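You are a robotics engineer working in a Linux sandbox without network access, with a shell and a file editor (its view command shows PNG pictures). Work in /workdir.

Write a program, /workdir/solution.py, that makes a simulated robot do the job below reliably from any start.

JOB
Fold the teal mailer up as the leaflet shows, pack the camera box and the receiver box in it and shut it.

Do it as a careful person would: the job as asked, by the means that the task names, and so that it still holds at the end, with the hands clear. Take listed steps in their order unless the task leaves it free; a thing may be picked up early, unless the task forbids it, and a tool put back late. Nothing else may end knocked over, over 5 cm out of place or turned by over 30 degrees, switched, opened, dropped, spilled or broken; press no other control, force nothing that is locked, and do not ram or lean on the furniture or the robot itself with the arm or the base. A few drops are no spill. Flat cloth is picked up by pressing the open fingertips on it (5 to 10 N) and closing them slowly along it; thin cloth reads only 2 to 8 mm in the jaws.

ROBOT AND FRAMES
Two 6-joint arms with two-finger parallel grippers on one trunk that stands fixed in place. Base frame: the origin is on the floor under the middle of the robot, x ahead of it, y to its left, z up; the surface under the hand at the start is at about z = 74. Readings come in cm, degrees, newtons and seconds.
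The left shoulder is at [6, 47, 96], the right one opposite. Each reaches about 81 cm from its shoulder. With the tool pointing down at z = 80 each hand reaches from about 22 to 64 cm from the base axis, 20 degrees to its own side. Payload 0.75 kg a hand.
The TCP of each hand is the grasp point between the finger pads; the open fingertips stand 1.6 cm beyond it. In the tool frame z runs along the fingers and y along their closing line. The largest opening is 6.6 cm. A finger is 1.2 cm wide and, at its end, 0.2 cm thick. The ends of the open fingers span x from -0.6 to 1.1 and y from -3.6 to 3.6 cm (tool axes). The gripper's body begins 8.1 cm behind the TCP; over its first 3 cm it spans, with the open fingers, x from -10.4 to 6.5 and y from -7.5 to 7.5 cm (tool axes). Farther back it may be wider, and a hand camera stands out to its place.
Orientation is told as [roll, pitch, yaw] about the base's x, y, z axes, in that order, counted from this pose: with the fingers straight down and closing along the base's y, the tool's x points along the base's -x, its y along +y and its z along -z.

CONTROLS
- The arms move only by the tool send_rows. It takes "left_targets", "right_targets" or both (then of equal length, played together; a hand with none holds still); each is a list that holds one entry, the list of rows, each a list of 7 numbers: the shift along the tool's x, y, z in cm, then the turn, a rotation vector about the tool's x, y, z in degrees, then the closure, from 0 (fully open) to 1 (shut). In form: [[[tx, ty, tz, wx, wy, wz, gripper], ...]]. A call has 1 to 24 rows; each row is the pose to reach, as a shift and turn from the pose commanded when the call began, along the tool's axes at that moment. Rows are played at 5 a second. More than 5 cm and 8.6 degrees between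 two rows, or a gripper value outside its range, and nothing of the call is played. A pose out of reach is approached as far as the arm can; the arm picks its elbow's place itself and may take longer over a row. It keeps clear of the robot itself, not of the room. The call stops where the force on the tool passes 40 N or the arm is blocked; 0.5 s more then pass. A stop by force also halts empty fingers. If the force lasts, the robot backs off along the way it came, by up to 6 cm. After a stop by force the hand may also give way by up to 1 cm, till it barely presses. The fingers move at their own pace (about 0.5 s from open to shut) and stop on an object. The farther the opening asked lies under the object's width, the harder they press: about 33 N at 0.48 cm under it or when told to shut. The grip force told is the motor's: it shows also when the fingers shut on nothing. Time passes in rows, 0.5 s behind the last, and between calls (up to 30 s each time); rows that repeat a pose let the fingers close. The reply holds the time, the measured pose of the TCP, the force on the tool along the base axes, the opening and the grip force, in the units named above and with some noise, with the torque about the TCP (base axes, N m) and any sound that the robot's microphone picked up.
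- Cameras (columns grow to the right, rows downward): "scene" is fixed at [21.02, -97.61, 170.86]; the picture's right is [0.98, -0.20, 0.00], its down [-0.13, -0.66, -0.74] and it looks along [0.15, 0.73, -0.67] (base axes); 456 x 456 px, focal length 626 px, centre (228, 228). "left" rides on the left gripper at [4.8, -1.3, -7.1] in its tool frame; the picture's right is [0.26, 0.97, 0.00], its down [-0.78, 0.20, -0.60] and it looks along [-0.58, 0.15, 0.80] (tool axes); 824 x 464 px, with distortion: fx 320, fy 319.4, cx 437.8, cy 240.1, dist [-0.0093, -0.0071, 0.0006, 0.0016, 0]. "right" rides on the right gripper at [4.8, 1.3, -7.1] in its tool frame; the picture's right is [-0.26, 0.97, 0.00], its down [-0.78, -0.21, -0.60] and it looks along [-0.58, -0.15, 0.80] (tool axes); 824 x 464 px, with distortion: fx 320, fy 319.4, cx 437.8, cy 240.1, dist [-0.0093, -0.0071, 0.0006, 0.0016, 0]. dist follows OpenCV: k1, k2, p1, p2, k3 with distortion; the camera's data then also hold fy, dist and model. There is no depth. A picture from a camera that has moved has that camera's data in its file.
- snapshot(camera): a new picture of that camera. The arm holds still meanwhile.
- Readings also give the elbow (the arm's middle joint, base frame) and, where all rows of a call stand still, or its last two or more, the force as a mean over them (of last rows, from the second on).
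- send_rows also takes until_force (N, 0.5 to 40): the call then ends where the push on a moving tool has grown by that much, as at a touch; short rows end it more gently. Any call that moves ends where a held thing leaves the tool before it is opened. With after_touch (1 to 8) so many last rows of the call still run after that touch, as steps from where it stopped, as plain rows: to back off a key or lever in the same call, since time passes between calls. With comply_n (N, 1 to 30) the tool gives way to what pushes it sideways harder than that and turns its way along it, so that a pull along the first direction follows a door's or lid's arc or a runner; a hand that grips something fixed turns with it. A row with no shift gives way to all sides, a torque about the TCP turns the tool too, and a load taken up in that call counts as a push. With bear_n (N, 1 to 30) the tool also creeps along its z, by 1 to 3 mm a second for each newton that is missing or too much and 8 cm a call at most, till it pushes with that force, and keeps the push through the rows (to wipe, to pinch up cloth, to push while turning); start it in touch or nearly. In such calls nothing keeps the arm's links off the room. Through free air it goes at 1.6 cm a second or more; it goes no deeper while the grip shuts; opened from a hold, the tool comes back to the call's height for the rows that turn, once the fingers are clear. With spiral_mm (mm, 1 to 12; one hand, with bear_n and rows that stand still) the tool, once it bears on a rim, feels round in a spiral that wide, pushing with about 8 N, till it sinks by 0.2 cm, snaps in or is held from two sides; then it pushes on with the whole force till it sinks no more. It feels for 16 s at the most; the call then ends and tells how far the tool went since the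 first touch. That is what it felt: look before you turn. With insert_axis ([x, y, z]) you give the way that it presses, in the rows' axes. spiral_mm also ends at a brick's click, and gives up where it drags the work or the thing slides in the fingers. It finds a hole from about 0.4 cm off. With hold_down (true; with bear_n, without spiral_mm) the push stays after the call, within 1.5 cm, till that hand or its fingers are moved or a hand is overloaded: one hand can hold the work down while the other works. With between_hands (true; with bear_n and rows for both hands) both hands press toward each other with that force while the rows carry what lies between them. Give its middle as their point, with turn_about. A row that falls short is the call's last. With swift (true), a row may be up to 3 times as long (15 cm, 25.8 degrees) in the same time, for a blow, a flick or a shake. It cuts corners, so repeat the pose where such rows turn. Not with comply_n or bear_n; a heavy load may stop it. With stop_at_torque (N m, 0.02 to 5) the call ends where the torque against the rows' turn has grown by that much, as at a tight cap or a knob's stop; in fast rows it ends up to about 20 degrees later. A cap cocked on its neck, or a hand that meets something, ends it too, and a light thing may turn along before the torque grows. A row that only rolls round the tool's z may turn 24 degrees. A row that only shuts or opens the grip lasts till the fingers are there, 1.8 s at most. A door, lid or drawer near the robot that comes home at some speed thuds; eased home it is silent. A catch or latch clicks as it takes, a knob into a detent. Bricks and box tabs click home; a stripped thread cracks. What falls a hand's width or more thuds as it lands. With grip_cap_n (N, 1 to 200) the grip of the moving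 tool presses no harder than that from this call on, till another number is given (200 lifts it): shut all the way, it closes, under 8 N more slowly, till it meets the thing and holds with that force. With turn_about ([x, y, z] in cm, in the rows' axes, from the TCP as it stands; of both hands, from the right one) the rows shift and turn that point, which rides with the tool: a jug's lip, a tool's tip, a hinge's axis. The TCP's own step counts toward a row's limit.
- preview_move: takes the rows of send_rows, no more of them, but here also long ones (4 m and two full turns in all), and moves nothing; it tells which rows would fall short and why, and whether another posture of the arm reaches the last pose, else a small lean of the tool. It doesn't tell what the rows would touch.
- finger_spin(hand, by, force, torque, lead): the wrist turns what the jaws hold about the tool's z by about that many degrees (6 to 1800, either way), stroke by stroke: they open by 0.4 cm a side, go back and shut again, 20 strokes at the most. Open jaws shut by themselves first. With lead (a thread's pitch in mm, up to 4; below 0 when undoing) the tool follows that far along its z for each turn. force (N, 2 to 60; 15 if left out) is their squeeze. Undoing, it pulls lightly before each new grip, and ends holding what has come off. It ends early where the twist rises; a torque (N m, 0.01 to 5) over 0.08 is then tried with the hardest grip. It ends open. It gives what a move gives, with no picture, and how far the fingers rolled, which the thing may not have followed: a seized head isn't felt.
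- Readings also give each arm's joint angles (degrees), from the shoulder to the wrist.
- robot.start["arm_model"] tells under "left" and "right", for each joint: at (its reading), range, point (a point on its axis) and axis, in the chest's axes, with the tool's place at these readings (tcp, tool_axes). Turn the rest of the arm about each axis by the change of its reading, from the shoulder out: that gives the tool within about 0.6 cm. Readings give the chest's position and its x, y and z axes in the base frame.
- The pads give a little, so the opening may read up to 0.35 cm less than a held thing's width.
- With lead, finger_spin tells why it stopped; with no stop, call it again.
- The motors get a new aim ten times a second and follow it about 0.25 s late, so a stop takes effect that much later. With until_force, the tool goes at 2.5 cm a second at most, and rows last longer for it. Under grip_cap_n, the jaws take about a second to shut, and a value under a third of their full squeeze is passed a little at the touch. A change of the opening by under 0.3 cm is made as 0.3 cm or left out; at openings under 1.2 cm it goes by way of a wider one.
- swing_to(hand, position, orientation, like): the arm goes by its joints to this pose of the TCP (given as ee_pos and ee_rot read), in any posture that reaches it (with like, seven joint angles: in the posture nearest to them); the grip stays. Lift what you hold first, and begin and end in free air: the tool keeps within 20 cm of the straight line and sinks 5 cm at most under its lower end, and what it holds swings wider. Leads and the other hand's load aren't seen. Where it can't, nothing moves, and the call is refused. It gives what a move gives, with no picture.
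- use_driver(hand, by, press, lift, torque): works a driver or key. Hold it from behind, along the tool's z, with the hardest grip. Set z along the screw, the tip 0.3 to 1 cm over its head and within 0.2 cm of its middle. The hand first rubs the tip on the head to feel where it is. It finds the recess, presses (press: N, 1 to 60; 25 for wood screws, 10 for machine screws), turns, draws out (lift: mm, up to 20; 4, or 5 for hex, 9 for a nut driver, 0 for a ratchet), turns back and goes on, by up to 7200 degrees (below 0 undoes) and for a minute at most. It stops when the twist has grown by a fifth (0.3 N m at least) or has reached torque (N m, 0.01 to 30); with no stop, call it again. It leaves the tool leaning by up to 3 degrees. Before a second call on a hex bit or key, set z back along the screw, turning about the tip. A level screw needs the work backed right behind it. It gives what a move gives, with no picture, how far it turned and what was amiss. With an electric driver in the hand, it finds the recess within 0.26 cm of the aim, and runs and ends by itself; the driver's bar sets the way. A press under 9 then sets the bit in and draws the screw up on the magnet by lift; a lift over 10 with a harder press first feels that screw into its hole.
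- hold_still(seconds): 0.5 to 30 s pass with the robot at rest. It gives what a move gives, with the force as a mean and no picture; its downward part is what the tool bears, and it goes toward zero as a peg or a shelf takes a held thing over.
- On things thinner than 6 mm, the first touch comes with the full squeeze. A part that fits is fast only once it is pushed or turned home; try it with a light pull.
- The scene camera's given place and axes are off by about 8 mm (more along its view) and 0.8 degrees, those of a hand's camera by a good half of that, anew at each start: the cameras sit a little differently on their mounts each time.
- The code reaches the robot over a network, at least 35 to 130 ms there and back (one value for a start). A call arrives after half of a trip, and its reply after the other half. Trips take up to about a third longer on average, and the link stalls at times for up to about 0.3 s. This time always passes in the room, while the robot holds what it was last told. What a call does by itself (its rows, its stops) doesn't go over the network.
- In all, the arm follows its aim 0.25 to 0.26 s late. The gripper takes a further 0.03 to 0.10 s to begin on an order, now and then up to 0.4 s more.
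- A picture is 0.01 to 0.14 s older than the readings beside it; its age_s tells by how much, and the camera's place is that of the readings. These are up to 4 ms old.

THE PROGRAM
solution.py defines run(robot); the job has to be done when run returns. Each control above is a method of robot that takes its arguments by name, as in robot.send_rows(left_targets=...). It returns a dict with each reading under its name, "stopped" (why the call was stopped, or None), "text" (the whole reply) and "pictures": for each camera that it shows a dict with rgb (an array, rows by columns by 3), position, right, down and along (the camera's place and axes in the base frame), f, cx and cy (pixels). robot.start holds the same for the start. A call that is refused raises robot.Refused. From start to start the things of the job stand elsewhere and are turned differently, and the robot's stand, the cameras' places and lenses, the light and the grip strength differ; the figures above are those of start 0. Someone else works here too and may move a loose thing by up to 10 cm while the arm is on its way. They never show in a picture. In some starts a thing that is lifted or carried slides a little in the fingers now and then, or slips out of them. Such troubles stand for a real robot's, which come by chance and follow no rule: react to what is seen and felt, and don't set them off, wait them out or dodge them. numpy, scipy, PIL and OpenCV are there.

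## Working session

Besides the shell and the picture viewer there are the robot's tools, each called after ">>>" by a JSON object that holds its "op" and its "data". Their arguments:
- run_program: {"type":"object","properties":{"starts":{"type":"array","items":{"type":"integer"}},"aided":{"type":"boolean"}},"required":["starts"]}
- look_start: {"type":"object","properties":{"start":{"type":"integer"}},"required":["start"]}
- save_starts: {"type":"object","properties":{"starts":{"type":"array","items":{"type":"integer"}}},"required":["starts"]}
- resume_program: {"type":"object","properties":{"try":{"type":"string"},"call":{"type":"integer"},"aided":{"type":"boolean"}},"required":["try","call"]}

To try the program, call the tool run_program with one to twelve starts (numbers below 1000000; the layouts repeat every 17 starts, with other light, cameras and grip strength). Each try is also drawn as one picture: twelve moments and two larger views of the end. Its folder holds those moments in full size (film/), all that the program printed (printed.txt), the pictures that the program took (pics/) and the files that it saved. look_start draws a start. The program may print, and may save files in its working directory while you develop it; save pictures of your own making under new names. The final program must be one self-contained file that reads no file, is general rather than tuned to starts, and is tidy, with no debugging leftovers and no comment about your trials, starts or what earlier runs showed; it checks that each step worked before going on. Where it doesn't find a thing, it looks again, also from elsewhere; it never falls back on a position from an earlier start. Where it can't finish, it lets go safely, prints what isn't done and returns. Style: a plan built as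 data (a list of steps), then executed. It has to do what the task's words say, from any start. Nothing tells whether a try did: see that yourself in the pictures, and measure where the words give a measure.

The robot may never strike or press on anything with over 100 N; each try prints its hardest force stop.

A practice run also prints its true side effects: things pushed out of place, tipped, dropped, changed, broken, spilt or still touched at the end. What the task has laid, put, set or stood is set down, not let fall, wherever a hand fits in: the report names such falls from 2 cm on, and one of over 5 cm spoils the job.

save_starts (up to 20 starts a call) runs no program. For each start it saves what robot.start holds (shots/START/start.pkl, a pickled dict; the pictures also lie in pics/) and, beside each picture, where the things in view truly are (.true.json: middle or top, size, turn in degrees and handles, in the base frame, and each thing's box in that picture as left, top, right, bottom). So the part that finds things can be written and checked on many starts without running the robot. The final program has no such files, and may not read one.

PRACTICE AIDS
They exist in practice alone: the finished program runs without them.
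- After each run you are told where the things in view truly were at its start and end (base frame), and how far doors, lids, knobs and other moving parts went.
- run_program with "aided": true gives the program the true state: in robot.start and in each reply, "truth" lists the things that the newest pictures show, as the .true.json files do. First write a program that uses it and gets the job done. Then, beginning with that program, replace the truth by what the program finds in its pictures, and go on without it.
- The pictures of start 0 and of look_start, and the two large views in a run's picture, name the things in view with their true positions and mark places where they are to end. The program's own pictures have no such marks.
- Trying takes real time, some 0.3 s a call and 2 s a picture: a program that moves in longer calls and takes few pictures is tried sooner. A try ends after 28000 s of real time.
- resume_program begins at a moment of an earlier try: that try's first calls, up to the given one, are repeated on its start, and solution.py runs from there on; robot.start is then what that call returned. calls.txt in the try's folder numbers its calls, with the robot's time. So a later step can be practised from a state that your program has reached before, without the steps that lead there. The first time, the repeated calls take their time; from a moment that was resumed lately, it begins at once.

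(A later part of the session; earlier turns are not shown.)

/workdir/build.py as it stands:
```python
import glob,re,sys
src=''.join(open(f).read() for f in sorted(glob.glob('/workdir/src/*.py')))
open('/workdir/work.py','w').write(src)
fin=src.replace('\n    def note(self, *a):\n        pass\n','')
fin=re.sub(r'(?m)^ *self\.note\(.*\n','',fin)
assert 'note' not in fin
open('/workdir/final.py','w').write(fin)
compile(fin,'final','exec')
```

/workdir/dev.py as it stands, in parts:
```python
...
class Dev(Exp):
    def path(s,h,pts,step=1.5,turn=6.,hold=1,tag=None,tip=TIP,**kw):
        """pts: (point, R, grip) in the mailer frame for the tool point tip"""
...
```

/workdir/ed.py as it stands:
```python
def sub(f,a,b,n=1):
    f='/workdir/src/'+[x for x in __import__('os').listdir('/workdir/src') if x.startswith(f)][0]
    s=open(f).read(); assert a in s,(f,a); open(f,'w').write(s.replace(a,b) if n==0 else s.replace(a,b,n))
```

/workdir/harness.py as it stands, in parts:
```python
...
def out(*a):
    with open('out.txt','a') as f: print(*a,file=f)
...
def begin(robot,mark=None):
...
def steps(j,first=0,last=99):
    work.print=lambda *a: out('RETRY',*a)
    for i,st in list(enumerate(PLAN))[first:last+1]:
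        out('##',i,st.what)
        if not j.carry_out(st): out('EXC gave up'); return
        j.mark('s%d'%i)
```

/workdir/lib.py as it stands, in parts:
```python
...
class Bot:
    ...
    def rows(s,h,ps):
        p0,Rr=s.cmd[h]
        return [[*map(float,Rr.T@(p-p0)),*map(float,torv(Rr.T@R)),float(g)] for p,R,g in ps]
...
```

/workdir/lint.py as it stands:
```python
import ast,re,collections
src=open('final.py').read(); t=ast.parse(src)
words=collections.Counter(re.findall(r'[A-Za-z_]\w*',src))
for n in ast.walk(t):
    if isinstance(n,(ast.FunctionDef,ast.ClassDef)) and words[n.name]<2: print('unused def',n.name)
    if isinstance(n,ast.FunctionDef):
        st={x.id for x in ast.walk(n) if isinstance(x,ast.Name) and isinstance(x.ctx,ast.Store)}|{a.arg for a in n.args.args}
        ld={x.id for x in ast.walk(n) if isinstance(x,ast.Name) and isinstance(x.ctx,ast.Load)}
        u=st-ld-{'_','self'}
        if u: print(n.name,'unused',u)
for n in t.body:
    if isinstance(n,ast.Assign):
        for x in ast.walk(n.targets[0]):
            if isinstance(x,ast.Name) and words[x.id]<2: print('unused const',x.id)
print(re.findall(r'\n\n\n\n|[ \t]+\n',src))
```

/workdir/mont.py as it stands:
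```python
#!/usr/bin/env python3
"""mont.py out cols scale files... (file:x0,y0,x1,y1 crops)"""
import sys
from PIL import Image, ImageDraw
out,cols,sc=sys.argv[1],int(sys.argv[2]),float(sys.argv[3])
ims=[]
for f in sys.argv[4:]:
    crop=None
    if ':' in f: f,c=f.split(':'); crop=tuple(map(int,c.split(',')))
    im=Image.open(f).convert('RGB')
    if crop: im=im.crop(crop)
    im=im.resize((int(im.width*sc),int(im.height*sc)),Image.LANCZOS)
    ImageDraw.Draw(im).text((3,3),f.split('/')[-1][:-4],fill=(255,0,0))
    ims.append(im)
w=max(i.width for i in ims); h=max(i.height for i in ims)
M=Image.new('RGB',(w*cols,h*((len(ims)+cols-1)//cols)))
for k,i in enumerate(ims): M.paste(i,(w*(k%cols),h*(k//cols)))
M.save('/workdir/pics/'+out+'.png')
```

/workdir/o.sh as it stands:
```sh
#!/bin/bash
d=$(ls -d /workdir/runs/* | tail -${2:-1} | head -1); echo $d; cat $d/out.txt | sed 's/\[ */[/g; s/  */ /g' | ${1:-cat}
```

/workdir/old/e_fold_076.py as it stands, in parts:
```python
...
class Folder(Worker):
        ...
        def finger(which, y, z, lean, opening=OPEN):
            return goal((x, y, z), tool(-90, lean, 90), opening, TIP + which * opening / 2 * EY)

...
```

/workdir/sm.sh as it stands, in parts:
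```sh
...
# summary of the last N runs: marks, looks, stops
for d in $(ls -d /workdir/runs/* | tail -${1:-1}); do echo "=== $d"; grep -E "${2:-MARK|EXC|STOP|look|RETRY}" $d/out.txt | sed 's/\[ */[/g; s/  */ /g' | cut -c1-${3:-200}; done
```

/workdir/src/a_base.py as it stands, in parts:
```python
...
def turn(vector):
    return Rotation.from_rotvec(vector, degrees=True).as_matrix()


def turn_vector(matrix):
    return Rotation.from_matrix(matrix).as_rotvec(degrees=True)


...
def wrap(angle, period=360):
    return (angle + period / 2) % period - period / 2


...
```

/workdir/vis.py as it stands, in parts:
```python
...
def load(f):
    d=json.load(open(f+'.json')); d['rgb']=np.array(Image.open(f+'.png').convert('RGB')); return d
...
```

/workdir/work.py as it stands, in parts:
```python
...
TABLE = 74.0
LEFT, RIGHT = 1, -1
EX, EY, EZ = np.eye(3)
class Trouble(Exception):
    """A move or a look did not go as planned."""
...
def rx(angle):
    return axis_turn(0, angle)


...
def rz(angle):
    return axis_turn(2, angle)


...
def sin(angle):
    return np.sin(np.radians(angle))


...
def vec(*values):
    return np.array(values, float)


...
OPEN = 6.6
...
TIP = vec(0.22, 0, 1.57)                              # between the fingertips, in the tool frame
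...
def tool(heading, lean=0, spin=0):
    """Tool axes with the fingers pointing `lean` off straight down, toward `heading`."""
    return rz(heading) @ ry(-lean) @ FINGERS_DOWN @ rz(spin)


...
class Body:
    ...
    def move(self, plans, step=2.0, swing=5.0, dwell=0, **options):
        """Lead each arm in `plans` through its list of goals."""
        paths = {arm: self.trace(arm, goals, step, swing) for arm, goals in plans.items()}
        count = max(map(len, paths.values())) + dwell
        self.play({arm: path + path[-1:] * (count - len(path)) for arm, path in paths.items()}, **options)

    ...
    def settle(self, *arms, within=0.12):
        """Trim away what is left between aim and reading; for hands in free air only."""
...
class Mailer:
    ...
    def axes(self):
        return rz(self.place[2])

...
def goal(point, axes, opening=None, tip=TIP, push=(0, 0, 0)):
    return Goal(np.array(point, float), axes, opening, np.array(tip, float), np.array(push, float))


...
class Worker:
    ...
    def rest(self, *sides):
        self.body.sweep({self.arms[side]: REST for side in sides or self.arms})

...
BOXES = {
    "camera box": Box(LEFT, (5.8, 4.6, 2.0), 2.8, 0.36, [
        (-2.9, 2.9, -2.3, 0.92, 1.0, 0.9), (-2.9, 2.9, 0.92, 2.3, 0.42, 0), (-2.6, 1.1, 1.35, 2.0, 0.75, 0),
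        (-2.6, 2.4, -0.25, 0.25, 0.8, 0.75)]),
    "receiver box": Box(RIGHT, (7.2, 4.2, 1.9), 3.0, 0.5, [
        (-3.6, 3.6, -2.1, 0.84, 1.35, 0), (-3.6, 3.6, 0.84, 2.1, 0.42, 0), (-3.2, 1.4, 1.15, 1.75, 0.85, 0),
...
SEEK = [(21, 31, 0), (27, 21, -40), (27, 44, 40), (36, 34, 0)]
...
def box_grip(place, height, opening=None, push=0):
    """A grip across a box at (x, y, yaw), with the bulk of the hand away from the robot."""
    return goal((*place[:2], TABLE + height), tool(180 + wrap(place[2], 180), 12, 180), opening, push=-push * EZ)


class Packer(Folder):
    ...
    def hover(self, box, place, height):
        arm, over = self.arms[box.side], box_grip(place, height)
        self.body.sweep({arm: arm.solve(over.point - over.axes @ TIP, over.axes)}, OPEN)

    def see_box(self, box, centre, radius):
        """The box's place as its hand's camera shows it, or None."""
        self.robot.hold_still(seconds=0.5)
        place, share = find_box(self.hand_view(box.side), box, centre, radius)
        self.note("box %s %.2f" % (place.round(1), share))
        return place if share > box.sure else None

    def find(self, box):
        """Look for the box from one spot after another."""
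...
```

```bash
cd /workdir && for s in 304 308 301 300; do echo "== $s"; sed -n '/## 1 /,/## 3 /p' runs/120_start$s/out.txt | sed 's/\[ */[/g; s/  */ /g; s/(the readings.*//' | cut -c1-170 | grep -v "^MARK" | awk '/moved/{c++; if(c>3) next} !/moved/{c=0} {print}' | head -42; done
```

```text
== 304
## 1 set the camera box aside
47 box [37.6 39.5 28. ] 0.66 
## 2 set the receiver box aside
51 box [20.5 -26.3 92. ] 0.52 
 NOTE 52 right hand out of reach, approached as far as the arm can : row 14 (row 14: the arm would meet the robot's body; short by 1.0 cm and 8.0 degrees)
RETRY Trouble at 'set the receiver box aside': a move was cut short: right hand out of reach, approached as far as the arm can.
64 look [32.7 5.7 -6.5] d [0.5 0.1 0.5] n 314 s [0. 0.] 0.2s
67 box [20.5 -26.3 92. ] 0.52 
 NOTE 68 right hand out of reach, approached as far as the arm can : row 14 (row 14: the arm would meet the robot's body; short by 0.9 cm and 8.0 degrees)
RETRY Trouble at 'set the receiver box aside': a move was cut short: right hand out of reach, approached as far as the arm can.
80 look [32.7 5.7 -6.5] d [0.5 0.1 0.5] n 312 s [0. 0.] 0.2s
83 box [20.5 -26.3 92. ] 0.52 
 NOTE 84 right hand out of reach, approached as far as the arm can : row 14 (row 14: the arm would meet the robot's body; short by 1.0 cm and 8.0 degrees)
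RETRY Trouble at 'set the receiver box aside': a move was cut short: right hand out of reach, approached as far as the arm can.
EXC gave up
## 4 lay the mailer square
 moved 97 receiver box [30.4, -25.1, 74.9] -14.0 0
97 slid l tip[-2.3 13.9 0.3] e[0.2 0.4 0. ] F[1 9 14] w0.00/21 Lt=1 M=(29.7,0.1,74.2,-1.0,0)
97 slid r tip[-2.6 13.7 0.4] e[-0.1 0.2 0.1] F[2 -8 8] w0.00/24 
102 look [30.2 0.3 -1. ] d [0.5 0.2 0. ] n 285 s [0. 0.] 0.2s
## 5 fold the back wall up
113 at l tip[7.9 14.1 0.1] e[-0.5 -0.1 0. ] F[-6 15 3] w6.60/0 
114 arc l tip[7.9 13.2 3. ] e[-0.4 0.6 -0.7] F[-1 6 -1] w6.60/0 LBe=34
116 low l tip[8.7 15.5 0.4] e[-0.1 0.2 -0.2] F[-7 4 4] w6.60/0 LBe=12
117 in l tip[8.9 12.7 1.9] e[0.1 0.5 -0.2] F[-5 4 -1] w6.60/0 LBe=34
119 shut l tip[8.6 10. 2. ] e[-0.1 -0.2 -0.1] F[12 -9 0] w0.19/31 LBe=57
130 held l tip[4.4 9.8 3.7] e[0.9 0.3 0.5] F[7 -6 -1] w0.22/31 Lo=1 Ro=-2 Rt=1 Ri=1 LBe=-76 F=3 RBe=-12 B=142 M=(29.5,0.5,74.3,0.0,1)
131 back l tip[5.9 11.3 3.2] e[-0.3 0.2 0. ] F[0 3 6] w0.22/31 Lo=3 Ro=-13 Rt=4 Ri=6 LBe=-25 RBe=-1 B=90 M=(29.4,0.4,74.7,0.0,3)
132 off l tip[7.6 17.1 6.6] e[-0. 0.2 -0.2] F[5 -2 -6] w2.52/0 Lo=0 Ro=0 Rt=0 Ri=0 LBe=-35 B=82 M=(29.4,0.5,74.1,0.0,0)
137 look [29.9 0.7 0.3] d [0.5 0.2 0.3] n 221 s [0. 0.] B=83/82 LBe=-36/-35 RBe=-1/-1 1.2s
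## 6 slide the mailer out
144 slid l tip[-2.8 13.4 0.3] e[-0.3 -0.1 0. ] F[-10 5 14] w0.00/22 LFe=1 LBe=-33 B=79 M=(40.1,-0.3,74.1,0.0,0)
144 slid r tip[-2.7 13.5 0.3] e[-0.2 0. 0. ] F[-9 3 13] w0.00/24 
149 look [40.6 -0.1 -0.3] d [0.4 0.2 -0.3] n 403 s [0.02 0. ] B=80/79 LBe=-34/-33 RBe=-2/-1 0.2s
## 7 fold the front wall up
158 at l tip[-8.9 14.1 0.1] e[-0.5 -0.1 0. ] F[-5 15 2] w6.60/0 LBe=-34 F=0 B=80 M=(40.1,-0.3,74.2,0.0,0)
159 arc l tip[-8.9 12.8 3.3] e[-0.6 0.1 -0.5] F[0 3 -4] w6.60/0 LFe=42
161 low l tip[-8.8 15.2 0.6] e[0. -0.1 0. ] F[0 0 3] w6.60/0 LFe=17
162 in l tip[-8.7 12.7 1.9] e[0.1 0.6 -0.2] F[-1 3 -4] w6.60/0 LFe=37
164 shut l tip[-8.8 9.6 2.1] e[-0.1 -0.1 -0.2] F[4 -9 -4] w0.19/31 LFe=72 LBe=-35 M=(40.1,-0.2,74.2,0.0,0)
175 held l tip[-4. 10.5 3. ] e[-0.6 0. 0.3] F[-12 7 9] w0.29/31 LFe=-48 Ro=-1 RFe=-36 Ri=1 F=150 M=(40.3,0.0,74.2,-1.0,0)
177 back l tip[-5.5 11.1 3.1] e[-0.2 -0.1 -0. ] F[-3 -1 2] w0.19/31 Lo=1 LFe=2 Ro=-4 Rt=1 RFe=-19 Ri=2 LBe=-36 F=94 M=(40.1,0.0,74.3,0.0,1)
== 308
## 1 set the camera box aside
47 box [29.9 28.4 28. ] 0.56 
50 box [30.2 28.4 32. ] 0.76 
55 grip l tip[15.2 25.9 0.5] e[-0.1 0.1 0. ] F[-2 4 6] w4.52/33 
 moved 56 camera box [29.9, 28.6, 76.9] 30.0 0
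 moved 57 camera box [35.6, 43.2, 76.8] -2.0 0
 moved 58 camera box [35.6, 43.2, 75.0] -2.0 0
62 box [36. 43. 176.] 0.78 
## 2 set the receiver box aside
66 box [27.1 -28.5 92. ] 0.81 
69 box [27.1 -28.5 92. ] 0.76 
 moved 70 receiver box [25.6, -35.4, 74.9] 92.0 0
 moved 71 receiver box [25.2, -36.9, 74.9] 92.0 0
73 grip r tip[-15. 22.4 0.4] e[0.1 0.1 -0. ] F[1 0 4] w3.60/0 
RETRY Trouble at 'set the receiver box aside': a box is not in the jaws.
83 look [29.5 -1.7 29.3] d [-0. -0.3 -0.7] n 305 s [0. 0.] 0.2s
86 box [24.8 -37.2 92. ] 0.80 
89 box [24.8 -37. 92. ] 0.78 
 NOTE 94 right hand out of reach, approached as far as the arm can : row 2 (row 2: the arm would meet the robot's body; short by 0.5 cm and 0.0 degrees)
RETRY Trouble at 'set the receiver box aside': a move was cut short: right hand out of reach, approached as far as the arm can.
106 look [29.5 -1.6 29.2] d [-0. -0.2 -0.8] n 307 s [0. 0.] 0.2s
109 box [24.8 -37.2 92. ] 0.77 
112 box [24.8 -37.2 92. ] 0.76 
 NOTE 114 right hand out of reach, approached as far as the arm can : row 2 (row 2: the arm would meet the robot's body; short by 0.3 cm and 0.0 degrees)
RETRY Trouble at 'set the receiver box aside': a move was cut short: right hand out of reach, approached as far as the arm can.
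EXC gave up
## 4 lay the mailer square
128 slid l tip[4.2 13.5 0.3] e[-0.3 0. 0. ] F[-11 5 15] w0.00/25 M=(29.8,0.1,74.2,2.0,0)
128 slid r tip[4.3 13.8 0.3] e[-0.2 0.3 0. ] F[8 -4 6] w0.00/26 
133 look [29.8 -0.1 1.2] d [-0. -0.2 -0.8] n 324 s [0. 0.] 0.2s
## 5 fold the back wall up
146 at l tip[8.1 14.2 0.1] e[-0.4 0.1 -0. ] F[-5 16 2] w6.61/0 
147 arc l tip[8. 13.3 3.1] e[-0.3 0.6 -0.6] F[-3 7 -1] w6.61/0 LBe=36
149 low l tip[8.7 15.5 0.5] e[-0.1 0.1 -0. ] F[-6 4 3] w6.61/0 LBe=13
150 in l tip[8.9 12.8 1.8] e[0.1 0.6 -0.3] F[-5 6 0] w6.61/0 LBe=33
152 shut l tip[8.5 10.1 1.9] e[-0.2 -0. -0.1] F[10 -8 -1] w0.18/32 LBe=57
161 held l tip[4.2 9.8 3.5] e[0.7 0.3 0.3] F[7 -7 -2] w0.22/33 Ri=2 Rt=1 Ro=-4 LBe=-77 RBe=-14 Lo=1 B=142 M=(29.3,0.3,74.3,3.0,1)
162 back l tip[5.7 11.2 2.9] e[-0.5 0.2 -0.3] F[-1 3 5] w0.23/33 Ri=7 Rt=5 Ro=-17 LBe=-26 RBe=-1 Lo=4 B=88 M=(29.2,0.1,74.9,4.0,4)
163 off l tip[7.7 16.9 6.6] e[0.1 0. -0.2] F[5 -1 -4] w2.54/0 Ri=1 Rt=0 Ro=0 LBe=-35 Lo=0 B=83 M=(29.2,0.3,74.2,4.0,0)
168 look [29.1 0.1 3.2] d [-0.1 -0.2 -0.8] n 233 s [0. 0.01] B=83/83 LBe=-36/-35 RBe=-1/-1 1.2s
## 6 slide the mailer out
174 slid l tip[-2.8 13.5 0.3] e[-0.3 -0. -0. ] F[-11 6 16] w0.00/24 Ri=0 LBe=-34 Lt=1 B=79 LFe=1 M=(40.6,0.0,74.1,1.0,0)
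== 301
## 1 set the camera box aside
47 box [15.8 35.7 92. ] 0.19 
50 box [38.6 19.8 120. ] 0.60 
53 box [38.6 19.8 120. ] 0.83 
56 grip l tip[16.6 22. 0.5] e[0. -0. 0.] F[1 -1 4] w4.47/32 
 moved 57 camera box [39.3, 20.0, 76.7] 120.0 1
 moved 58 camera box [36.7, 43.1, 76.8] 180.0 1
 moved 59 camera box [36.7, 43.1, 75.0] -180.0 1
63 box [35.8 43.2 0. ] 0.76 
## 2 set the receiver box aside
67 box [31. -33. 0.] 0.74 
70 box [31. -33. 0.] 0.71 
 moved 71 receiver box [33.9, -38.6, 74.9] -2.0 0
 moved 72 receiver box [34.4, -39.9, 74.9] 8.0 0
 NOTE 72 stopped in row 4 (right hand) : the force on the tool passed its limit at 43 N 
 STOP 72 stopped in row 4 (right hand): the force on the tool passed its limit at 43 N 
RETRY Trouble at 'set the receiver box aside': a move was cut short: stopped in row 4 (right hand): the force on the tool passed its limit at 43 N 
84 look [30.6 -6.6 20. ] d [-0.6 0. 0. ] n 326 s [0. 0.] 0.2s
87 box [34. -39.8 8. ] 0.76 
## 3 look at the mailer
== 300
## 1 set the camera box aside
47 box [32.8 32.8 64. ] 0.54 
50 box [32.9 33. 64. ] 0.80 
 moved 51 camera box [27.5, 35.3, 75.0] -120.0 0
54 grip l tip[13.6 26. 0.5] e[0. -0. 0.] F[-1 2 3] w4.02/0 
RETRY Trouble at 'set the camera box aside': a box is not in the jaws.
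64 look [34.6 3.7 31. ] d [-0.9 -0.1 -0. ] n 375 s [0. 0.] 0.2s
67 box [26.4 35.2 60. ] 0.79 
70 box [26.4 35.2 60. ] 0.81 
73 grip l tip[9.2 31.1 0.4] e[0. -0. -0.] F[-2 1 3] w4.49/21 
 moved 74 camera box [27.3, 35.4, 77.0] -120.0 0
 moved 75 camera box [36.8, 43.1, 77.0] -180.0 0
 moved 76 camera box [36.9, 43.1, 75.0] -180.0 0
80 box [36. 43. 0.] 0.82 
## 2 set the receiver box aside
84 box [31. -27.3 32. ] 0.84 
87 box [31. -27.3 32. ] 0.73 
89 grip r tip[-19.3 24.8 0.4] e[-0.2 0. -0.1] F[1 0 7] w4.06/16 
 moved 90 receiver box [31.8, -27.4, 76.9] -146.0 1
 moved 91 receiver box [37.0, -43.1, 77.0] -179.0 1
 moved 92 receiver box [37.1, -43.2, 75.0] -179.0 0
96 box [36.2 -43.2 0. ] 0.80 
## 3 look at the mailer
```

```bash
cd /workdir
ls runs/120_start304/pics | sed -n 28,50p | tr '\n' ' '; python3 - <<'EOF'
import glob,re,numpy as np
for d in sorted(glob.glob('/workdir/runs/*/out.txt')):
    L=open(d).read().split('\n'); held=False; last={}
    ev=[]
    step=''
    for l in L:
        if l.startswith('##'): step=l[3:6]; held=False
        if ' grip ' in l and re.search(r'w4\.\d+/[1-9]',l): held=True
        m=re.match(r'\s+moved (\d+) (\w+) box \[(.*)\] (\S+)',l)
        if m and not held and step.strip().split()[0:1] in (['1'],['2'],['14'],['15']): ev.append((step.split()[0],m[2][:3],m[3].rsplit(',',1)[0],m[4]))
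    if ev: print(d.split('/')[-2],ev[-1])
EOF
```

```text
044_right.png 047_right.json 047_right.png 051_right.json 051_right.png 053_scene.json 053_scene.png 054_scene.json 054_scene.png 057_left.json 057_left.png 062_right.json 062_right.png 077_left.json 077_left.png 078_right.json 078_right.png 081_right.json 081_right.png 096_left.json 096_left.png 097_right.json 097_right.png 100_start14 ('1', 'cam', '42.7, 39.5', '164.0')
103_start17 ('2', 'rec', '39.1, -28.6', '-179.0')
110_start235 ('1', 'cam', '39.5, 42.9', '158.0')
110_start257 ('14', 'cam', '29.2, 48.0', '-1.0')
120_start300 ('1', 'cam', '27.5, 35.3', '-120.0')
120_start301 ('2', 'rec', '34.4, -39.9', '8.0')
120_start306 ('2', 'rec', '39.0, -29.1', '178.0')
120_start308 ('2', 'rec', '25.2, -36.9', '92.0')
120_start311 ('1', 'cam', '33.9, 25.9', '-10.0')
```

```bash
cd /workdir && python3 mont.py 2 0.75 runs/120_start304/pics/047_right.png runs/120_start304/pics/051_right.png; ls pics/out.png; ls shots | tr '\n' ' '; python3 - <<'EOF'
import json,glob
for s in range(17):
    f=glob.glob('/workdir/shots/%d/pics/*scene.true.json'%s)
    if not f: continue
    T=json.load(open(f[0])); T=T if isinstance(T,list) else T.get('things',T)
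    print(s,[(t['name'][:3],t['centre'][:2],t['yaw']) for t in T if t['name'] in('camera box','receiver box')])
EOF
```

```text
0 1 10 11 12 13 14 15 16 2 200 201 202 203 204 205 206 207 208 209 210 211 212 213 214 215 216 217 218 219 220 221 222 223 224 225 226 227 228 229 230 231 232 233 234 235 236 237 238 239 240 241 242 243 244 245 246 247 248 249 250 251 252 253 254 255 256 257 258 28 3 4 5 6 7 8 9 0 [('cam', [30.7, 27.0], -41.0), ('rec', [35.9, -34.8], 179.0)]
1 [('cam', [30.3, 29.0], -140.0), ('rec', [34.1, -37.2], 47.0)]
2 [('cam', [29.9, 28.6], 31.0), ('rec', [27.3, -28.2], 94.0)]
3 [('cam', [36.7, 27.9], -107.0), ('rec', [42.5, -36.4], 89.0)]
4 [('cam', [36.1, 41.1], 19.0), ('rec', [38.5, -27.2], 18.0)]
5 [('cam', [30.0, 31.8], -13.0), ('rec', [31.3, -40.9], 28.0)]
6 [('cam', [30.4, 32.8], 107.0), ('rec', [32.2, -37.0], 0.0)]
7 [('cam', [35.3, 23.6], 42.0), ('rec', [40.2, -41.2], 33.0)]
8 [('cam', [32.3, 27.1], -23.0), ('rec', [33.0, -40.9], -27.0)]
9 [('cam', [35.0, 30.0], 111.0), ('rec', [41.2, -36.3], -154.0)]
10 [('cam', [34.0, 41.5], 169.0), ('rec', [36.0, -25.4], -67.0)]
11 [('cam', [33.8, 33.1], -118.0), ('rec', [32.0, -27.2], -146.0)]
12 [('cam', [39.5, 19.8], 120.0), ('rec', [31.6, -33.2], 1.0)]
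13 [('cam', [37.5, 40.2], 51.0), ('rec', [38.2, -22.7], 99.0)]
14 [('cam', [36.0, 37.3], 158.0), ('rec', [36.6, -32.0], -101.0)]
15 [('cam', [37.2, 39.4], -154.0), ('rec', [29.9, -22.4], -36.0)]
16 [('cam', [31.6, 38.6], -93.0), ('rec', [29.5, -24.1], -87.0)]Traceback (most recent call last):
  File "/workdir/mont.py", line 5, in <module>
    out,cols,sc=sys.argv[1],int(sys.argv[2]),float(sys.argv[3])
                            ~~~^^^^^^^^^^^^^
ValueError: invalid literal for int() with base 10: '0.75'
ls: cannot access 'pics/out.png': No such file or directory
```

View /workdir/pics/out.png

```text
The path /workdir/pics/out.png does not exist. Please provide a valid path.
```

```bash
cd /workdir && python3 mont.py s304 2 0.75 runs/120_start304/pics/051_right.png runs/120_start304/pics/062_right.png; ls pics/s304*; for f in runs/120_start304/pics/0{51,62}_right.json; do python3 -c "
import json,sys; d=json.load(open('$f')); print(d['position'],d['along'])"; done
```

```text
pics/s304.png
[26.86, -26.52, 98.6] [0.2471, 0.4863, -0.8381]
[18.11, -30.19, 105.21] [0.3949, -0.1753, -0.9018]
```

View /workdir/pics/s304.png

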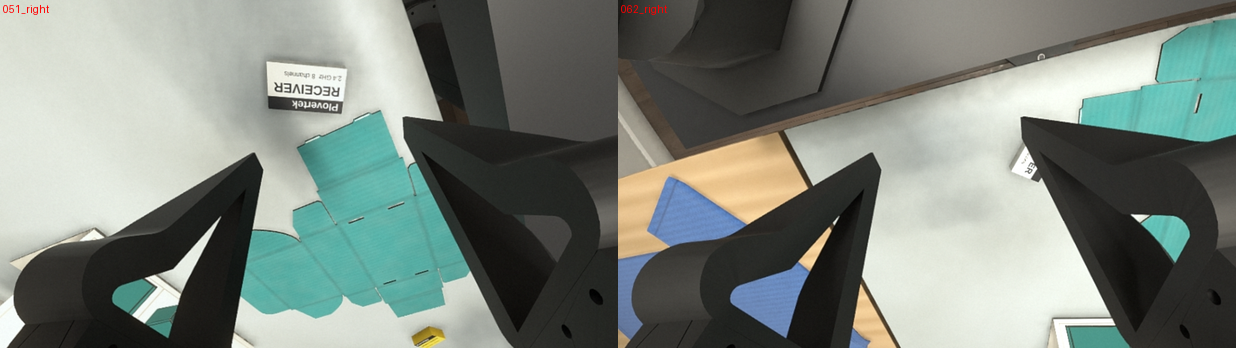

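```bash
cd /workdir && python3 - <<'EOF'
import glob,re,numpy as np,collections
S=collections.defaultdict(list)
for d in sorted(glob.glob('runs/*/out.txt')):
    if int(d[5:8])<105: continue
    prev=None; step=None
    for l in open(d):
        if l.startswith('##'): step=l.split()[1]; prev=None
        m=re.match(r'(\d+) box \[(.*)\] (\S+)',l)
        if m and step in('1','2','14','15'):
            p=np.array(m[2].split(),float); close=prev is not None and np.linalg.norm((p-prev)[:2])<1.5
            S['cam' if step in('1','14') else 'rec','close' if close else 'seek'].append(float(m[3])); prev=p
for k,v in S.items(): print(k,len(v),np.sort(v)[:14],np.median(v))
EOF
cat > solution.py <<'EOF'
import sys; sys.path.insert(0,'/workdir')
from harness import *
@guarded
def run(robot):
    j=begin(robot); j.rest(); arm=j.arms[RIGHT]
    def prev(*goals):
        o,ax=arm.command; rows=[]
        for g in goals:
            p,a=g.point-g.axes@TIP,g.axes
            rows.append([*(ax.T@(p-o)).tolist(),*turn_vector(ax.T@a).tolist(),0])
        return robot.preview_move(right_targets=[rows])
    box=BOXES['receiver box']
    j.hover(box,vec(27,-37,92),22)
    for x in (30,25,21):
        r=prev(box_grip(vec(x,-37,92),9),box_grip(vec(x,-37,92),0.45)); out(x,{k:v for k,v in r.items() if k not in('pictures','truth')})
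EOF
```

```text
('cam', 'seek') 67 [0.18 0.19 0.2  0.36 0.48 0.48 0.5  0.52 0.53 0.53 0.53 0.54 0.54 0.55] 0.6
('cam', 'close') 44 [0.69 0.7  0.75 0.75 0.76 0.76 0.76 0.77 0.77 0.77 0.77 0.78 0.78 0.79] 0.815
('rec', 'seek') 68 [0.38 0.38 0.41 0.41 0.42 0.46 0.46 0.47 0.52 0.58 0.63 0.63 0.63 0.66] 0.75
('rec', 'close') 60 [0.52 0.52 0.63 0.63 0.64 0.64 0.67 0.67 0.68 0.68 0.68 0.69 0.69 0.69] 0.74
```

>>> {"op": "run_program", "data": {"starts": [308], "aided": true}}

```text
start 308: the program ran to its end; ended at 9 s after 7 calls; force stops 0; side effects: none; picture: runs/121_start308/film.png
truly, at the start (base frame, cm): teal mailer middle [29.5, -1.4, 74.1], turned -60.0 degrees; camera box middle [29.9, 28.6, 75.0], turned 31.0 degrees; teal mailer inside top [29.9, -1.2, 74.3], turned -60.0 degrees; receiver box middle [27.3, -28.2, 74.9], turned 94.0 degrees; teal mailer right inner wall middle [39.1, -18.3, 74.1], turned to 0.0 degrees (shut 90.0, open 0.0); teal mailer right wall top middle [37.4, -15.3, 74.1], turned to 0.0 degrees (shut 90.0, open 0.0); teal mailer right outer wall middle [35.7, -12.3, 74.1], turned to -0.0 degrees (shut 90.0, open 0.0); teal mailer left back ear middle [31.3, 12.8, 74.1], turned to 0.0 degrees (shut 90.0, open 0.0); teal mailer right front ear middle [27.7, -15.7, 74.1], turned to -0.0 degrees (shut 90.0, open 0.0); teal mailer left lid wing middle [39.5, 16.4, 74.1], turned to 0.0 degrees (shut 90.0, open 0.0); teal mailer right back ear middle [42.7, -7.1, 74.1], turned to 0.0 degrees (shut 90.0, open 0.0); teal mailer left outer wall middle [23.3, 9.4, 74.1], turned to -0.0 degrees (shut 90.0, open 0.0); teal mailer left wall top middle [21.6, 12.4, 74.1], turned to 0.0 degrees (shut 90.0, open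 0.0); teal mailer back wall middle [37.2, 2.9, 74.1], turned to -0.0 degrees (shut 90.0, open 0.0); teal mailer left inner wall middle [19.9, 15.4, 74.1], turned to 0.0 degrees (shut 90.0, open 0.0); teal mailer lid middle [44.7, 7.2, 74.1], turned to -0.0 degrees (shut 90.0, open 0.0)
truly, at the end (base frame, cm): teal mailer middle [29.5, -1.4, 74.1], turned -60.0 degrees; camera box middle [29.9, 28.6, 75.0], turned 31.0 degrees; teal mailer inside top [29.9, -1.2, 74.3], turned -60.0 degrees; receiver box middle [27.3, -28.2, 74.9], turned 94.0 degrees; teal mailer right front ear middle [27.7, -15.7, 74.1], turned to -0.0 degrees (shut 90.0, open 0.0); teal mailer right inner wall middle [39.1, -18.3, 74.1], turned to 0.0 degrees (shut 90.0, open 0.0); teal mailer right wall top middle [37.4, -15.3, 74.1], turned to 0.0 degrees (shut 90.0, open 0.0); teal mailer right outer wall middle [35.7, -12.3, 74.1], turned to -0.0 degrees (shut 90.0, open 0.0); teal mailer left inner wall middle [19.9, 15.4, 74.1], turned to 0.0 degrees (shut 90.0, open 0.0); teal mailer left wall top middle [21.6, 12.4, 74.1], turned to 0.0 degrees (shut 90.0, open 0.0); teal mailer left back ear middle [31.3, 12.8, 74.1], turned to 0.0 degrees (shut 90.0, open 0.0); teal mailer front wall middle [21.9, -5.8, 74.1], turned to 0.0 degrees (shut 90.0, open 0.0); teal mailer left lid wing middle [39.5, 16.4, 74.1], turned to 0.0 degrees (shut 90.0, open 0.0); teal mailer left outer wall middle [23.3, 9.4, 74.1], turned to -0.0 degrees (shut 90.0, open 0.0); teal mailer right back ear middle [42.7, -7.1, 74.1], turned to 0.0 degrees (shut 90.0, open 0.0)
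truly, parts that move: teal mailer right inner wall turns from 90 (shut) to 0 (open) degrees: 0 at the start, 0 to 0 on the way, 0 at the end; teal mailer right wall top turns from 90 (shut) to 0 (open) degrees: 0 at the start, 0 to 0 on the way, 0 at the end; teal mailer right outer wall turns from 90 (shut) to 0 (open) degrees: -0 at the start, -0 to -0 on the way, -0 at the end; teal mailer left back ear turns from 90 (shut) to 0 (open) degrees: 0 at the start, 0 to 0 on the way, 0 at the end; teal mailer right front ear turns from 90 (shut) to 0 (open) degrees: -0 at the start, -0 to -0 on the way, -0 at the end; teal mailer left lid wing turns from 90 (shut) to 0 (open) degrees: 0 at the start, 0 to 0 on the way, 0 at the end; teal mailer right back ear turns from 90 (shut) to 0 (open) degrees: 0 at the start, 0 to 0 on the way, 0 at the end; teal mailer left outer wall turns from 90 (shut) to 0 (open) degrees: -0 at the start, -0 to -0 on the way, -0 at the end
```

```bash
cd /workdir && ./o.sh | cut -c1-900
```

```text
/workdir/runs/121_start308
30 {'stopped': None, 'text': 'every row is in reach', 'every row is in reach': ''}
25 {'stopped': None, 'text': "right hand would fall short: row 2 (row 2: the arm would meet the robot's body; short by 1.0 cm and 0.0 degrees; no clear posture reaches the last pose from here; it does with the tool turned by [-1.0, 15.0, 3.0] degrees about the base axes)", 'right hand would fall short': "row 2 (row 2: the arm would meet the robot's body; short by 1.0 cm and 0.0 degrees; no clear posture reaches the last pose from here; it does with the tool turned by [-1.0, 15.0, 3.0] degrees about the base axes)"}
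21 {'stopped': None, 'text': "right hand would fall short: row 1, 2 (row 1: the arm would meet the robot's body; short by 0.8 cm and 0.0 degrees; no clear posture reaches the last pose from here)", 'right hand would fall short': "row 1, 2 (row 1: the arm would meet the robot's body; short by 0.8 cm and 0.0 degrees; no clear posture reaches the last pose from here)"}
```

```bash
cd /workdir && cat > solution.py <<'EOF'
import sys; sys.path.insert(0,'/workdir')
from harness import *
@guarded
def run(robot):
    j=begin(robot); j.rest(); arm=j.arms[RIGHT]
    def ok(*goals):
        o,ax=arm.command; rows=[]
        for g in goals:
            p,a=g.point-g.axes@TIP,g.axes
            rows.append([*(ax.T@(p-o)).tolist(),*turn_vector(ax.T@a).tolist(),0])
        return 'every row' in robot.preview_move(right_targets=[rows])['text']
    box=BOXES['receiver box']
    def grip(p,h,t):
        g=box_grip(p,h); a=wrap(p[2],180)
        return g._replace(axes=turn(t*np.sign(a+.1)*(rz(a)@EX))@g.axes)
    for yaw in (-88,-60,-30,0,30,60,88):
        j.hover(box,vec(31,-35,yaw),18)
        res=[]
        for t in (0,12,24):
            row=[]
            for y in (-20,-30,-38,-46,-52):
                lo,hi=17,33
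                for _ in range(4):
                    x=(lo+hi)//2
                    if ok(grip(vec(x,y,yaw),9,t),grip(vec(x,y,yaw),.45,t)): hi=x
                    else: lo=x
                row.append(hi)
            res.append(row)
        out(yaw,res,grip(vec(30,-30,yaw),9,24).axes[:,2].round(2))
EOF
```

```text
(no output)
```

>>> {"op": "run_program", "data": {"starts": [308], "aided": true}}

```text
start 308: the program ran to its end; ended at 70 s after 430 calls; force stops 0; side effects: none; picture: runs/122_start308/film.png
truly, at the start (base frame, cm): teal mailer middle [29.5, -1.4, 74.1], turned -60.0 degrees; camera box middle [29.9, 28.6, 75.0], turned 31.0 degrees; teal mailer inside top [29.9, -1.2, 74.3], turned -60.0 degrees; receiver box middle [27.3, -28.2, 74.9], turned 94.0 degrees; teal mailer right inner wall middle [39.1, -18.3, 74.1], turned to 0.0 degrees (shut 90.0, open 0.0); teal mailer right wall top middle [37.4, -15.3, 74.1], turned to 0.0 degrees (shut 90.0, open 0.0); teal mailer right outer wall middle [35.7, -12.3, 74.1], turned to -0.0 degrees (shut 90.0, open 0.0); teal mailer left back ear middle [31.3, 12.8, 74.1], turned to 0.0 degrees (shut 90.0, open 0.0); teal mailer right front ear middle [27.7, -15.7, 74.1], turned to -0.0 degrees (shut 90.0, open 0.0); teal mailer left lid wing middle [39.5, 16.4, 74.1], turned to 0.0 degrees (shut 90.0, open 0.0); teal mailer right back ear middle [42.7, -7.1, 74.1], turned to 0.0 degrees (shut 90.0, open 0.0); teal mailer left outer wall middle [23.3, 9.4, 74.1], turned to -0.0 degrees (shut 90.0, open 0.0); teal mailer left wall top middle [21.6, 12.4, 74.1], turned to 0.0 degrees (shut 90.0, open 0.0); teal mailer back wall middle [37.2, 2.9, 74.1], turned to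 -0.0 degrees (shut 90.0, open 0.0); teal mailer left inner wall middle [19.9, 15.4, 74.1], turned to 0.0 degrees (shut 90.0, open 0.0); teal mailer lid middle [44.7, 7.2, 74.1], turned to -0.0 degrees (shut 90.0, open 0.0)
truly, at the end (base frame, cm): teal mailer middle [29.5, -1.4, 74.1], turned -60.0 degrees; camera box middle [29.9, 28.6, 75.0], turned 31.0 degrees; teal mailer inside top [29.9, -1.2, 74.3], turned -60.0 degrees; receiver box middle [27.3, -28.2, 74.9], turned 94.0 degrees; teal mailer right inner wall middle [39.1, -18.3, 74.1], turned to 0.0 degrees (shut 90.0, open 0.0); teal mailer right front ear middle [27.7, -15.7, 74.1], turned to -0.0 degrees (shut 90.0, open 0.0); teal mailer right wall top middle [37.4, -15.3, 74.1], turned to 0.0 degrees (shut 90.0, open 0.0); teal mailer right outer wall middle [35.7, -12.3, 74.1], turned to -0.0 degrees (shut 90.0, open 0.0); teal mailer front wall middle [21.9, -5.8, 74.1], turned to 0.0 degrees (shut 90.0, open 0.0); teal mailer right back ear middle [42.7, -7.1, 74.1], turned to 0.0 degrees (shut 90.0, open 0.0); teal mailer left inner wall middle [19.9, 15.4, 74.1], turned to 0.0 degrees (shut 90.0, open 0.0); teal mailer left wall top middle [21.6, 12.4, 74.1], turned to 0.0 degrees (shut 90.0, open 0.0); teal mailer left back ear middle [31.3, 12.8, 74.1], turned to 0.0 degrees (shut 90.0, open 0.0); teal mailer left lid wing middle [39.5, 16.4, 74.1], turned to 0.0 degrees (shut 90.0, open 0.0); teal mailer left outer wall middle [23.3, 9.4, 74.1], turned to -0.0 degrees (shut 90.0, open 0.0); teal mailer right lid wing middle [49.9, -1.9, 74.1], turned to 0.0 degrees (shut 90.0, open 0.0)
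truly, parts that move: teal mailer right inner wall turns from 90 (shut) to 0 (open) degrees: 0 at the start, 0 to 0 on the way, 0 at the end; teal mailer right wall top turns from 90 (shut) to 0 (open) degrees: 0 at the start, 0 to 0 on the way, 0 at the end; teal mailer right outer wall turns from 90 (shut) to 0 (open) degrees: -0 at the start, -0 to -0 on the way, -0 at the end; teal mailer left back ear turns from 90 (shut) to 0 (open) degrees: 0 at the start, 0 to 0 on the way, 0 at the end; teal mailer right front ear turns from 90 (shut) to 0 (open) degrees: -0 at the start, -0 to -0 on the way, -0 at the end; teal mailer left lid wing turns from 90 (shut) to 0 (open) degrees: 0 at the start, 0 to 0 on the way, 0 at the end; teal mailer right back ear turns from 90 (shut) to 0 (open) degrees: 0 at the start, 0 to 0 on the way, 0 at the end; teal mailer left outer wall turns from 90 (shut) to 0 (open) degrees: -0 at the start, -0 to -0 on the way, -0 at the end
```

```bash
cd /workdir && ./o.sh | cut -c1-300
```

```text
/workdir/runs/122_start308
-88 [[26, 26, 26, 26, 26], [23, 23, 23, 23, 23], [22, 22, 22, 22, 22]] [-0.4 0.19 -0.89]
-60 [[24, 24, 24, 24, 24], [23, 23, 23, 23, 23], [21, 21, 21, 21, 21]] [-0.45 -0.02 -0.89]
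-30 [[22, 22, 22, 22, 22], [22, 21, 21, 21, 22], [21, 21, 21, 21, 21]] [-0.38 -0.24 -0.89]
0 [[19, 19, 19, 21, 22], [19, 19, 19, 21, 21], [21, 22, 22, 22, 22]] [-0.21 0.4 -0.89]
30 [[22, 22, 22, 22, 22], [22, 21, 21, 21, 22], [21, 21, 21, 21, 21]] [-0.38 0.24 -0.89]
60 [[24, 24, 24, 24, 24], [23, 23, 23, 23, 23], [21, 21, 21, 21, 21]] [-0.45 0.02 -0.89]
88 [[26, 26, 26, 26, 26], [23, 23, 23, 23, 23], [22, 22, 22, 22, 22]] [-0.4 -0.19 -0.89]
```

```bash
cd /workdir && python3 - <<'EOF'
from ed import sub
sub('f', '''    """A grip across a box at (x, y, yaw), with the bulk of the hand away from the robot."""
    return goal((*place[:2], TABLE + height), tool(180 + wrap(place[2], 180), 12, 180), opening, push=-push * EZ)
''', '''    """A grip across a box at (x, y, yaw), with the bulk of the hand away from the robot.
    Close to the robot's body the hand also tilts sideways, and `height` is that of its lower finger."""
    yaw = wrap(place[2], 180)
    tilt = sin(yaw) * np.clip(5 * (27.5 - place[0]), 0, 15)
    point = *place[:2], TABLE + height + abs(sin(tilt)) * (opening or OPEN) / 2
    return goal(point, rz(yaw) @ rx(tilt) @ tool(180, 12, 180), opening, push=-push * EZ)
''')
sub('f', '''        """The box's place as its hand's camera shows it, or None."""
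''', '''        """The box's place as its hand's camera shows it, or None, and the share of its print that is seen."""
''')
sub('f', '''        return place if share > box.sure else None
''', '''        return place if share > box.sure else None, share
''')
sub('f', '''        """Look for the box from one spot after another."""
        mirror = vec(1, box.side, box.side)
        for spot in SEEK:
            self.hover(box, mirror * spot, 22)
            place = self.see_box(box, mirror * (35, 30, 0), 26)
            if place is not None:
                return place
        raise Trouble("a box is not in sight")
''', '''        """Look for the box from one spot after another until it shows plainly, or else take the best sight of it."""
        mirror, sights = vec(1, box.side, box.side), []
        for spot in SEEK:
            self.hover(box, mirror * spot, 22)
            sights.append(self.see_box(box, mirror * (35, 30, 0), 26))
            if sights[-1][1] > 1.25 * box.sure:
                break
        place, _ = max(sights, key=lambda sight: sight[1])
        if place is None:
            raise Trouble("a box is not in sight")
        return place
''')
sub('f', '''    def pick(self, box, place):
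        """Look at the box from close by until it lies where it was seen, then grip and lift it."""
        arm = self.arms[box.side]
        for _ in range(4):
            self.hover(box, place, 9)
            expected, place = place, self.see_box(box, place, 11)
            if place is None:
                place = self.find(box)
            elif np.linalg.norm((place - expected)[:2]) < 1.5:
                break
        else:
            raise Trouble("a box does not stay where it was seen")
        self.body.move({arm: [box_grip(place, 3)]}, dwell=1)
        self.body.settle(arm)
        self.body.move({arm: [box_grip(place, 0.45), box_grip(place, 0.45, box.size[1] - 0.6)]}, step=1, dwell=4)
''', '''    def close_in(self, box, place):
        """Lower the open hand over the box in stages, looking at each whether it still lies where it was seen."""
        arm = self.arms[box.side]
        for _ in range(5):
            self.hover(box, place, 9)
            for height, leeway in ((9, 1.5), (3, 0.8)):
                self.body.move({arm: [box_grip(place, height)]}, dwell=1)
                self.body.settle(arm)
                seen, _ = self.see_box(box, place, 11)
                if seen is None or np.hypot(*(seen - place)[:2]) > leeway:
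                    break
                place = vec(*seen[:2], seen[2] if height > 3 else place[2])
            else:
                return place
            self.body.move({arm: [box_grip(place, 9)]})
            place = self.find(box) if seen is None else seen
        raise Trouble("a box does not stay where it was seen")

    def pick(self, box, place):
        """Grip the box and lift it."""
        arm, place = self.arms[box.side], self.close_in(box, place)
        self.body.move({arm: [box_grip(place, 0.45)]}, step=0.5, until_force=20)
        self.body.move({arm: [box_grip(place, 0.45, box.size[1] - 0.6)]}, dwell=4)
''')
sub('f', '''            if self.see_box(box, place, 11) is None:''', '''            if self.see_box(box, place, 11)[0] is None:''')
EOF
python3 build.py; python3 lint.py; awk 'length>120' final.py; python3 -c "
from work import *
for p in ((25,-37,92),(25,-37,88),(23,30,45),(24,30,-60),(35,30,100)):
    g=box_grip(vec(*p),0.45); print(p,g.point.round(2),g.axes[:,2].round(2),[ (g.point+s*3.3*g.axes[:,1])[2].round(2) for s in (1,-1)])"
```

```text
unused def run
[]
(25, -37, 92) [ 25.   -37.    75.16] [-0.22  0.2  -0.95] [np.float64(74.45), np.float64(75.88)]
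(25, -37, 88) [ 25.   -37.    75.16] [-0.22 -0.2  -0.95] [np.float64(75.88), np.float64(74.45)]
(23, 30, 45) [23.   30.   75.06] [-0.27 -0.02 -0.96] [np.float64(75.66), np.float64(74.45)]
(24, 30, -60) [24.   30.   75.19] [-0.29  0.07 -0.95] [np.float64(74.45), np.float64(75.93)]
(35, 30, 100) [35.   30.   74.45] [-0.04  0.2  -0.98] [np.float64(74.45), np.float64(74.45)]
```

```bash
cd /workdir
cat > solution.py <<'EOF'
import sys; sys.path.insert(0,'/workdir')
from harness import *
@guarded
def run(robot):
    j=begin(robot); steps(j,0,2)
EOF
cat > bx.sh <<'EOF'
#!/bin/bash
for d in /workdir/runs/$1_*; do echo "== ${d##*/}"; grep -E " box \[|grip . tip.*w[34]|RETRY|EXC|NOTE" $d/out.txt | sed 's/\[ */[/g; s/  */ /g; s/(the readings.*//; s/^ moved [0-9]* \(...\)[a-z]* box/ mv \1/; s/grip \(.\) tip.*e\[/grip \1 e[/' | cut -c1-130 | tr '\n' '|'; echo; done
EOF
chmod +x bx.sh
```

```text
(no output)
```

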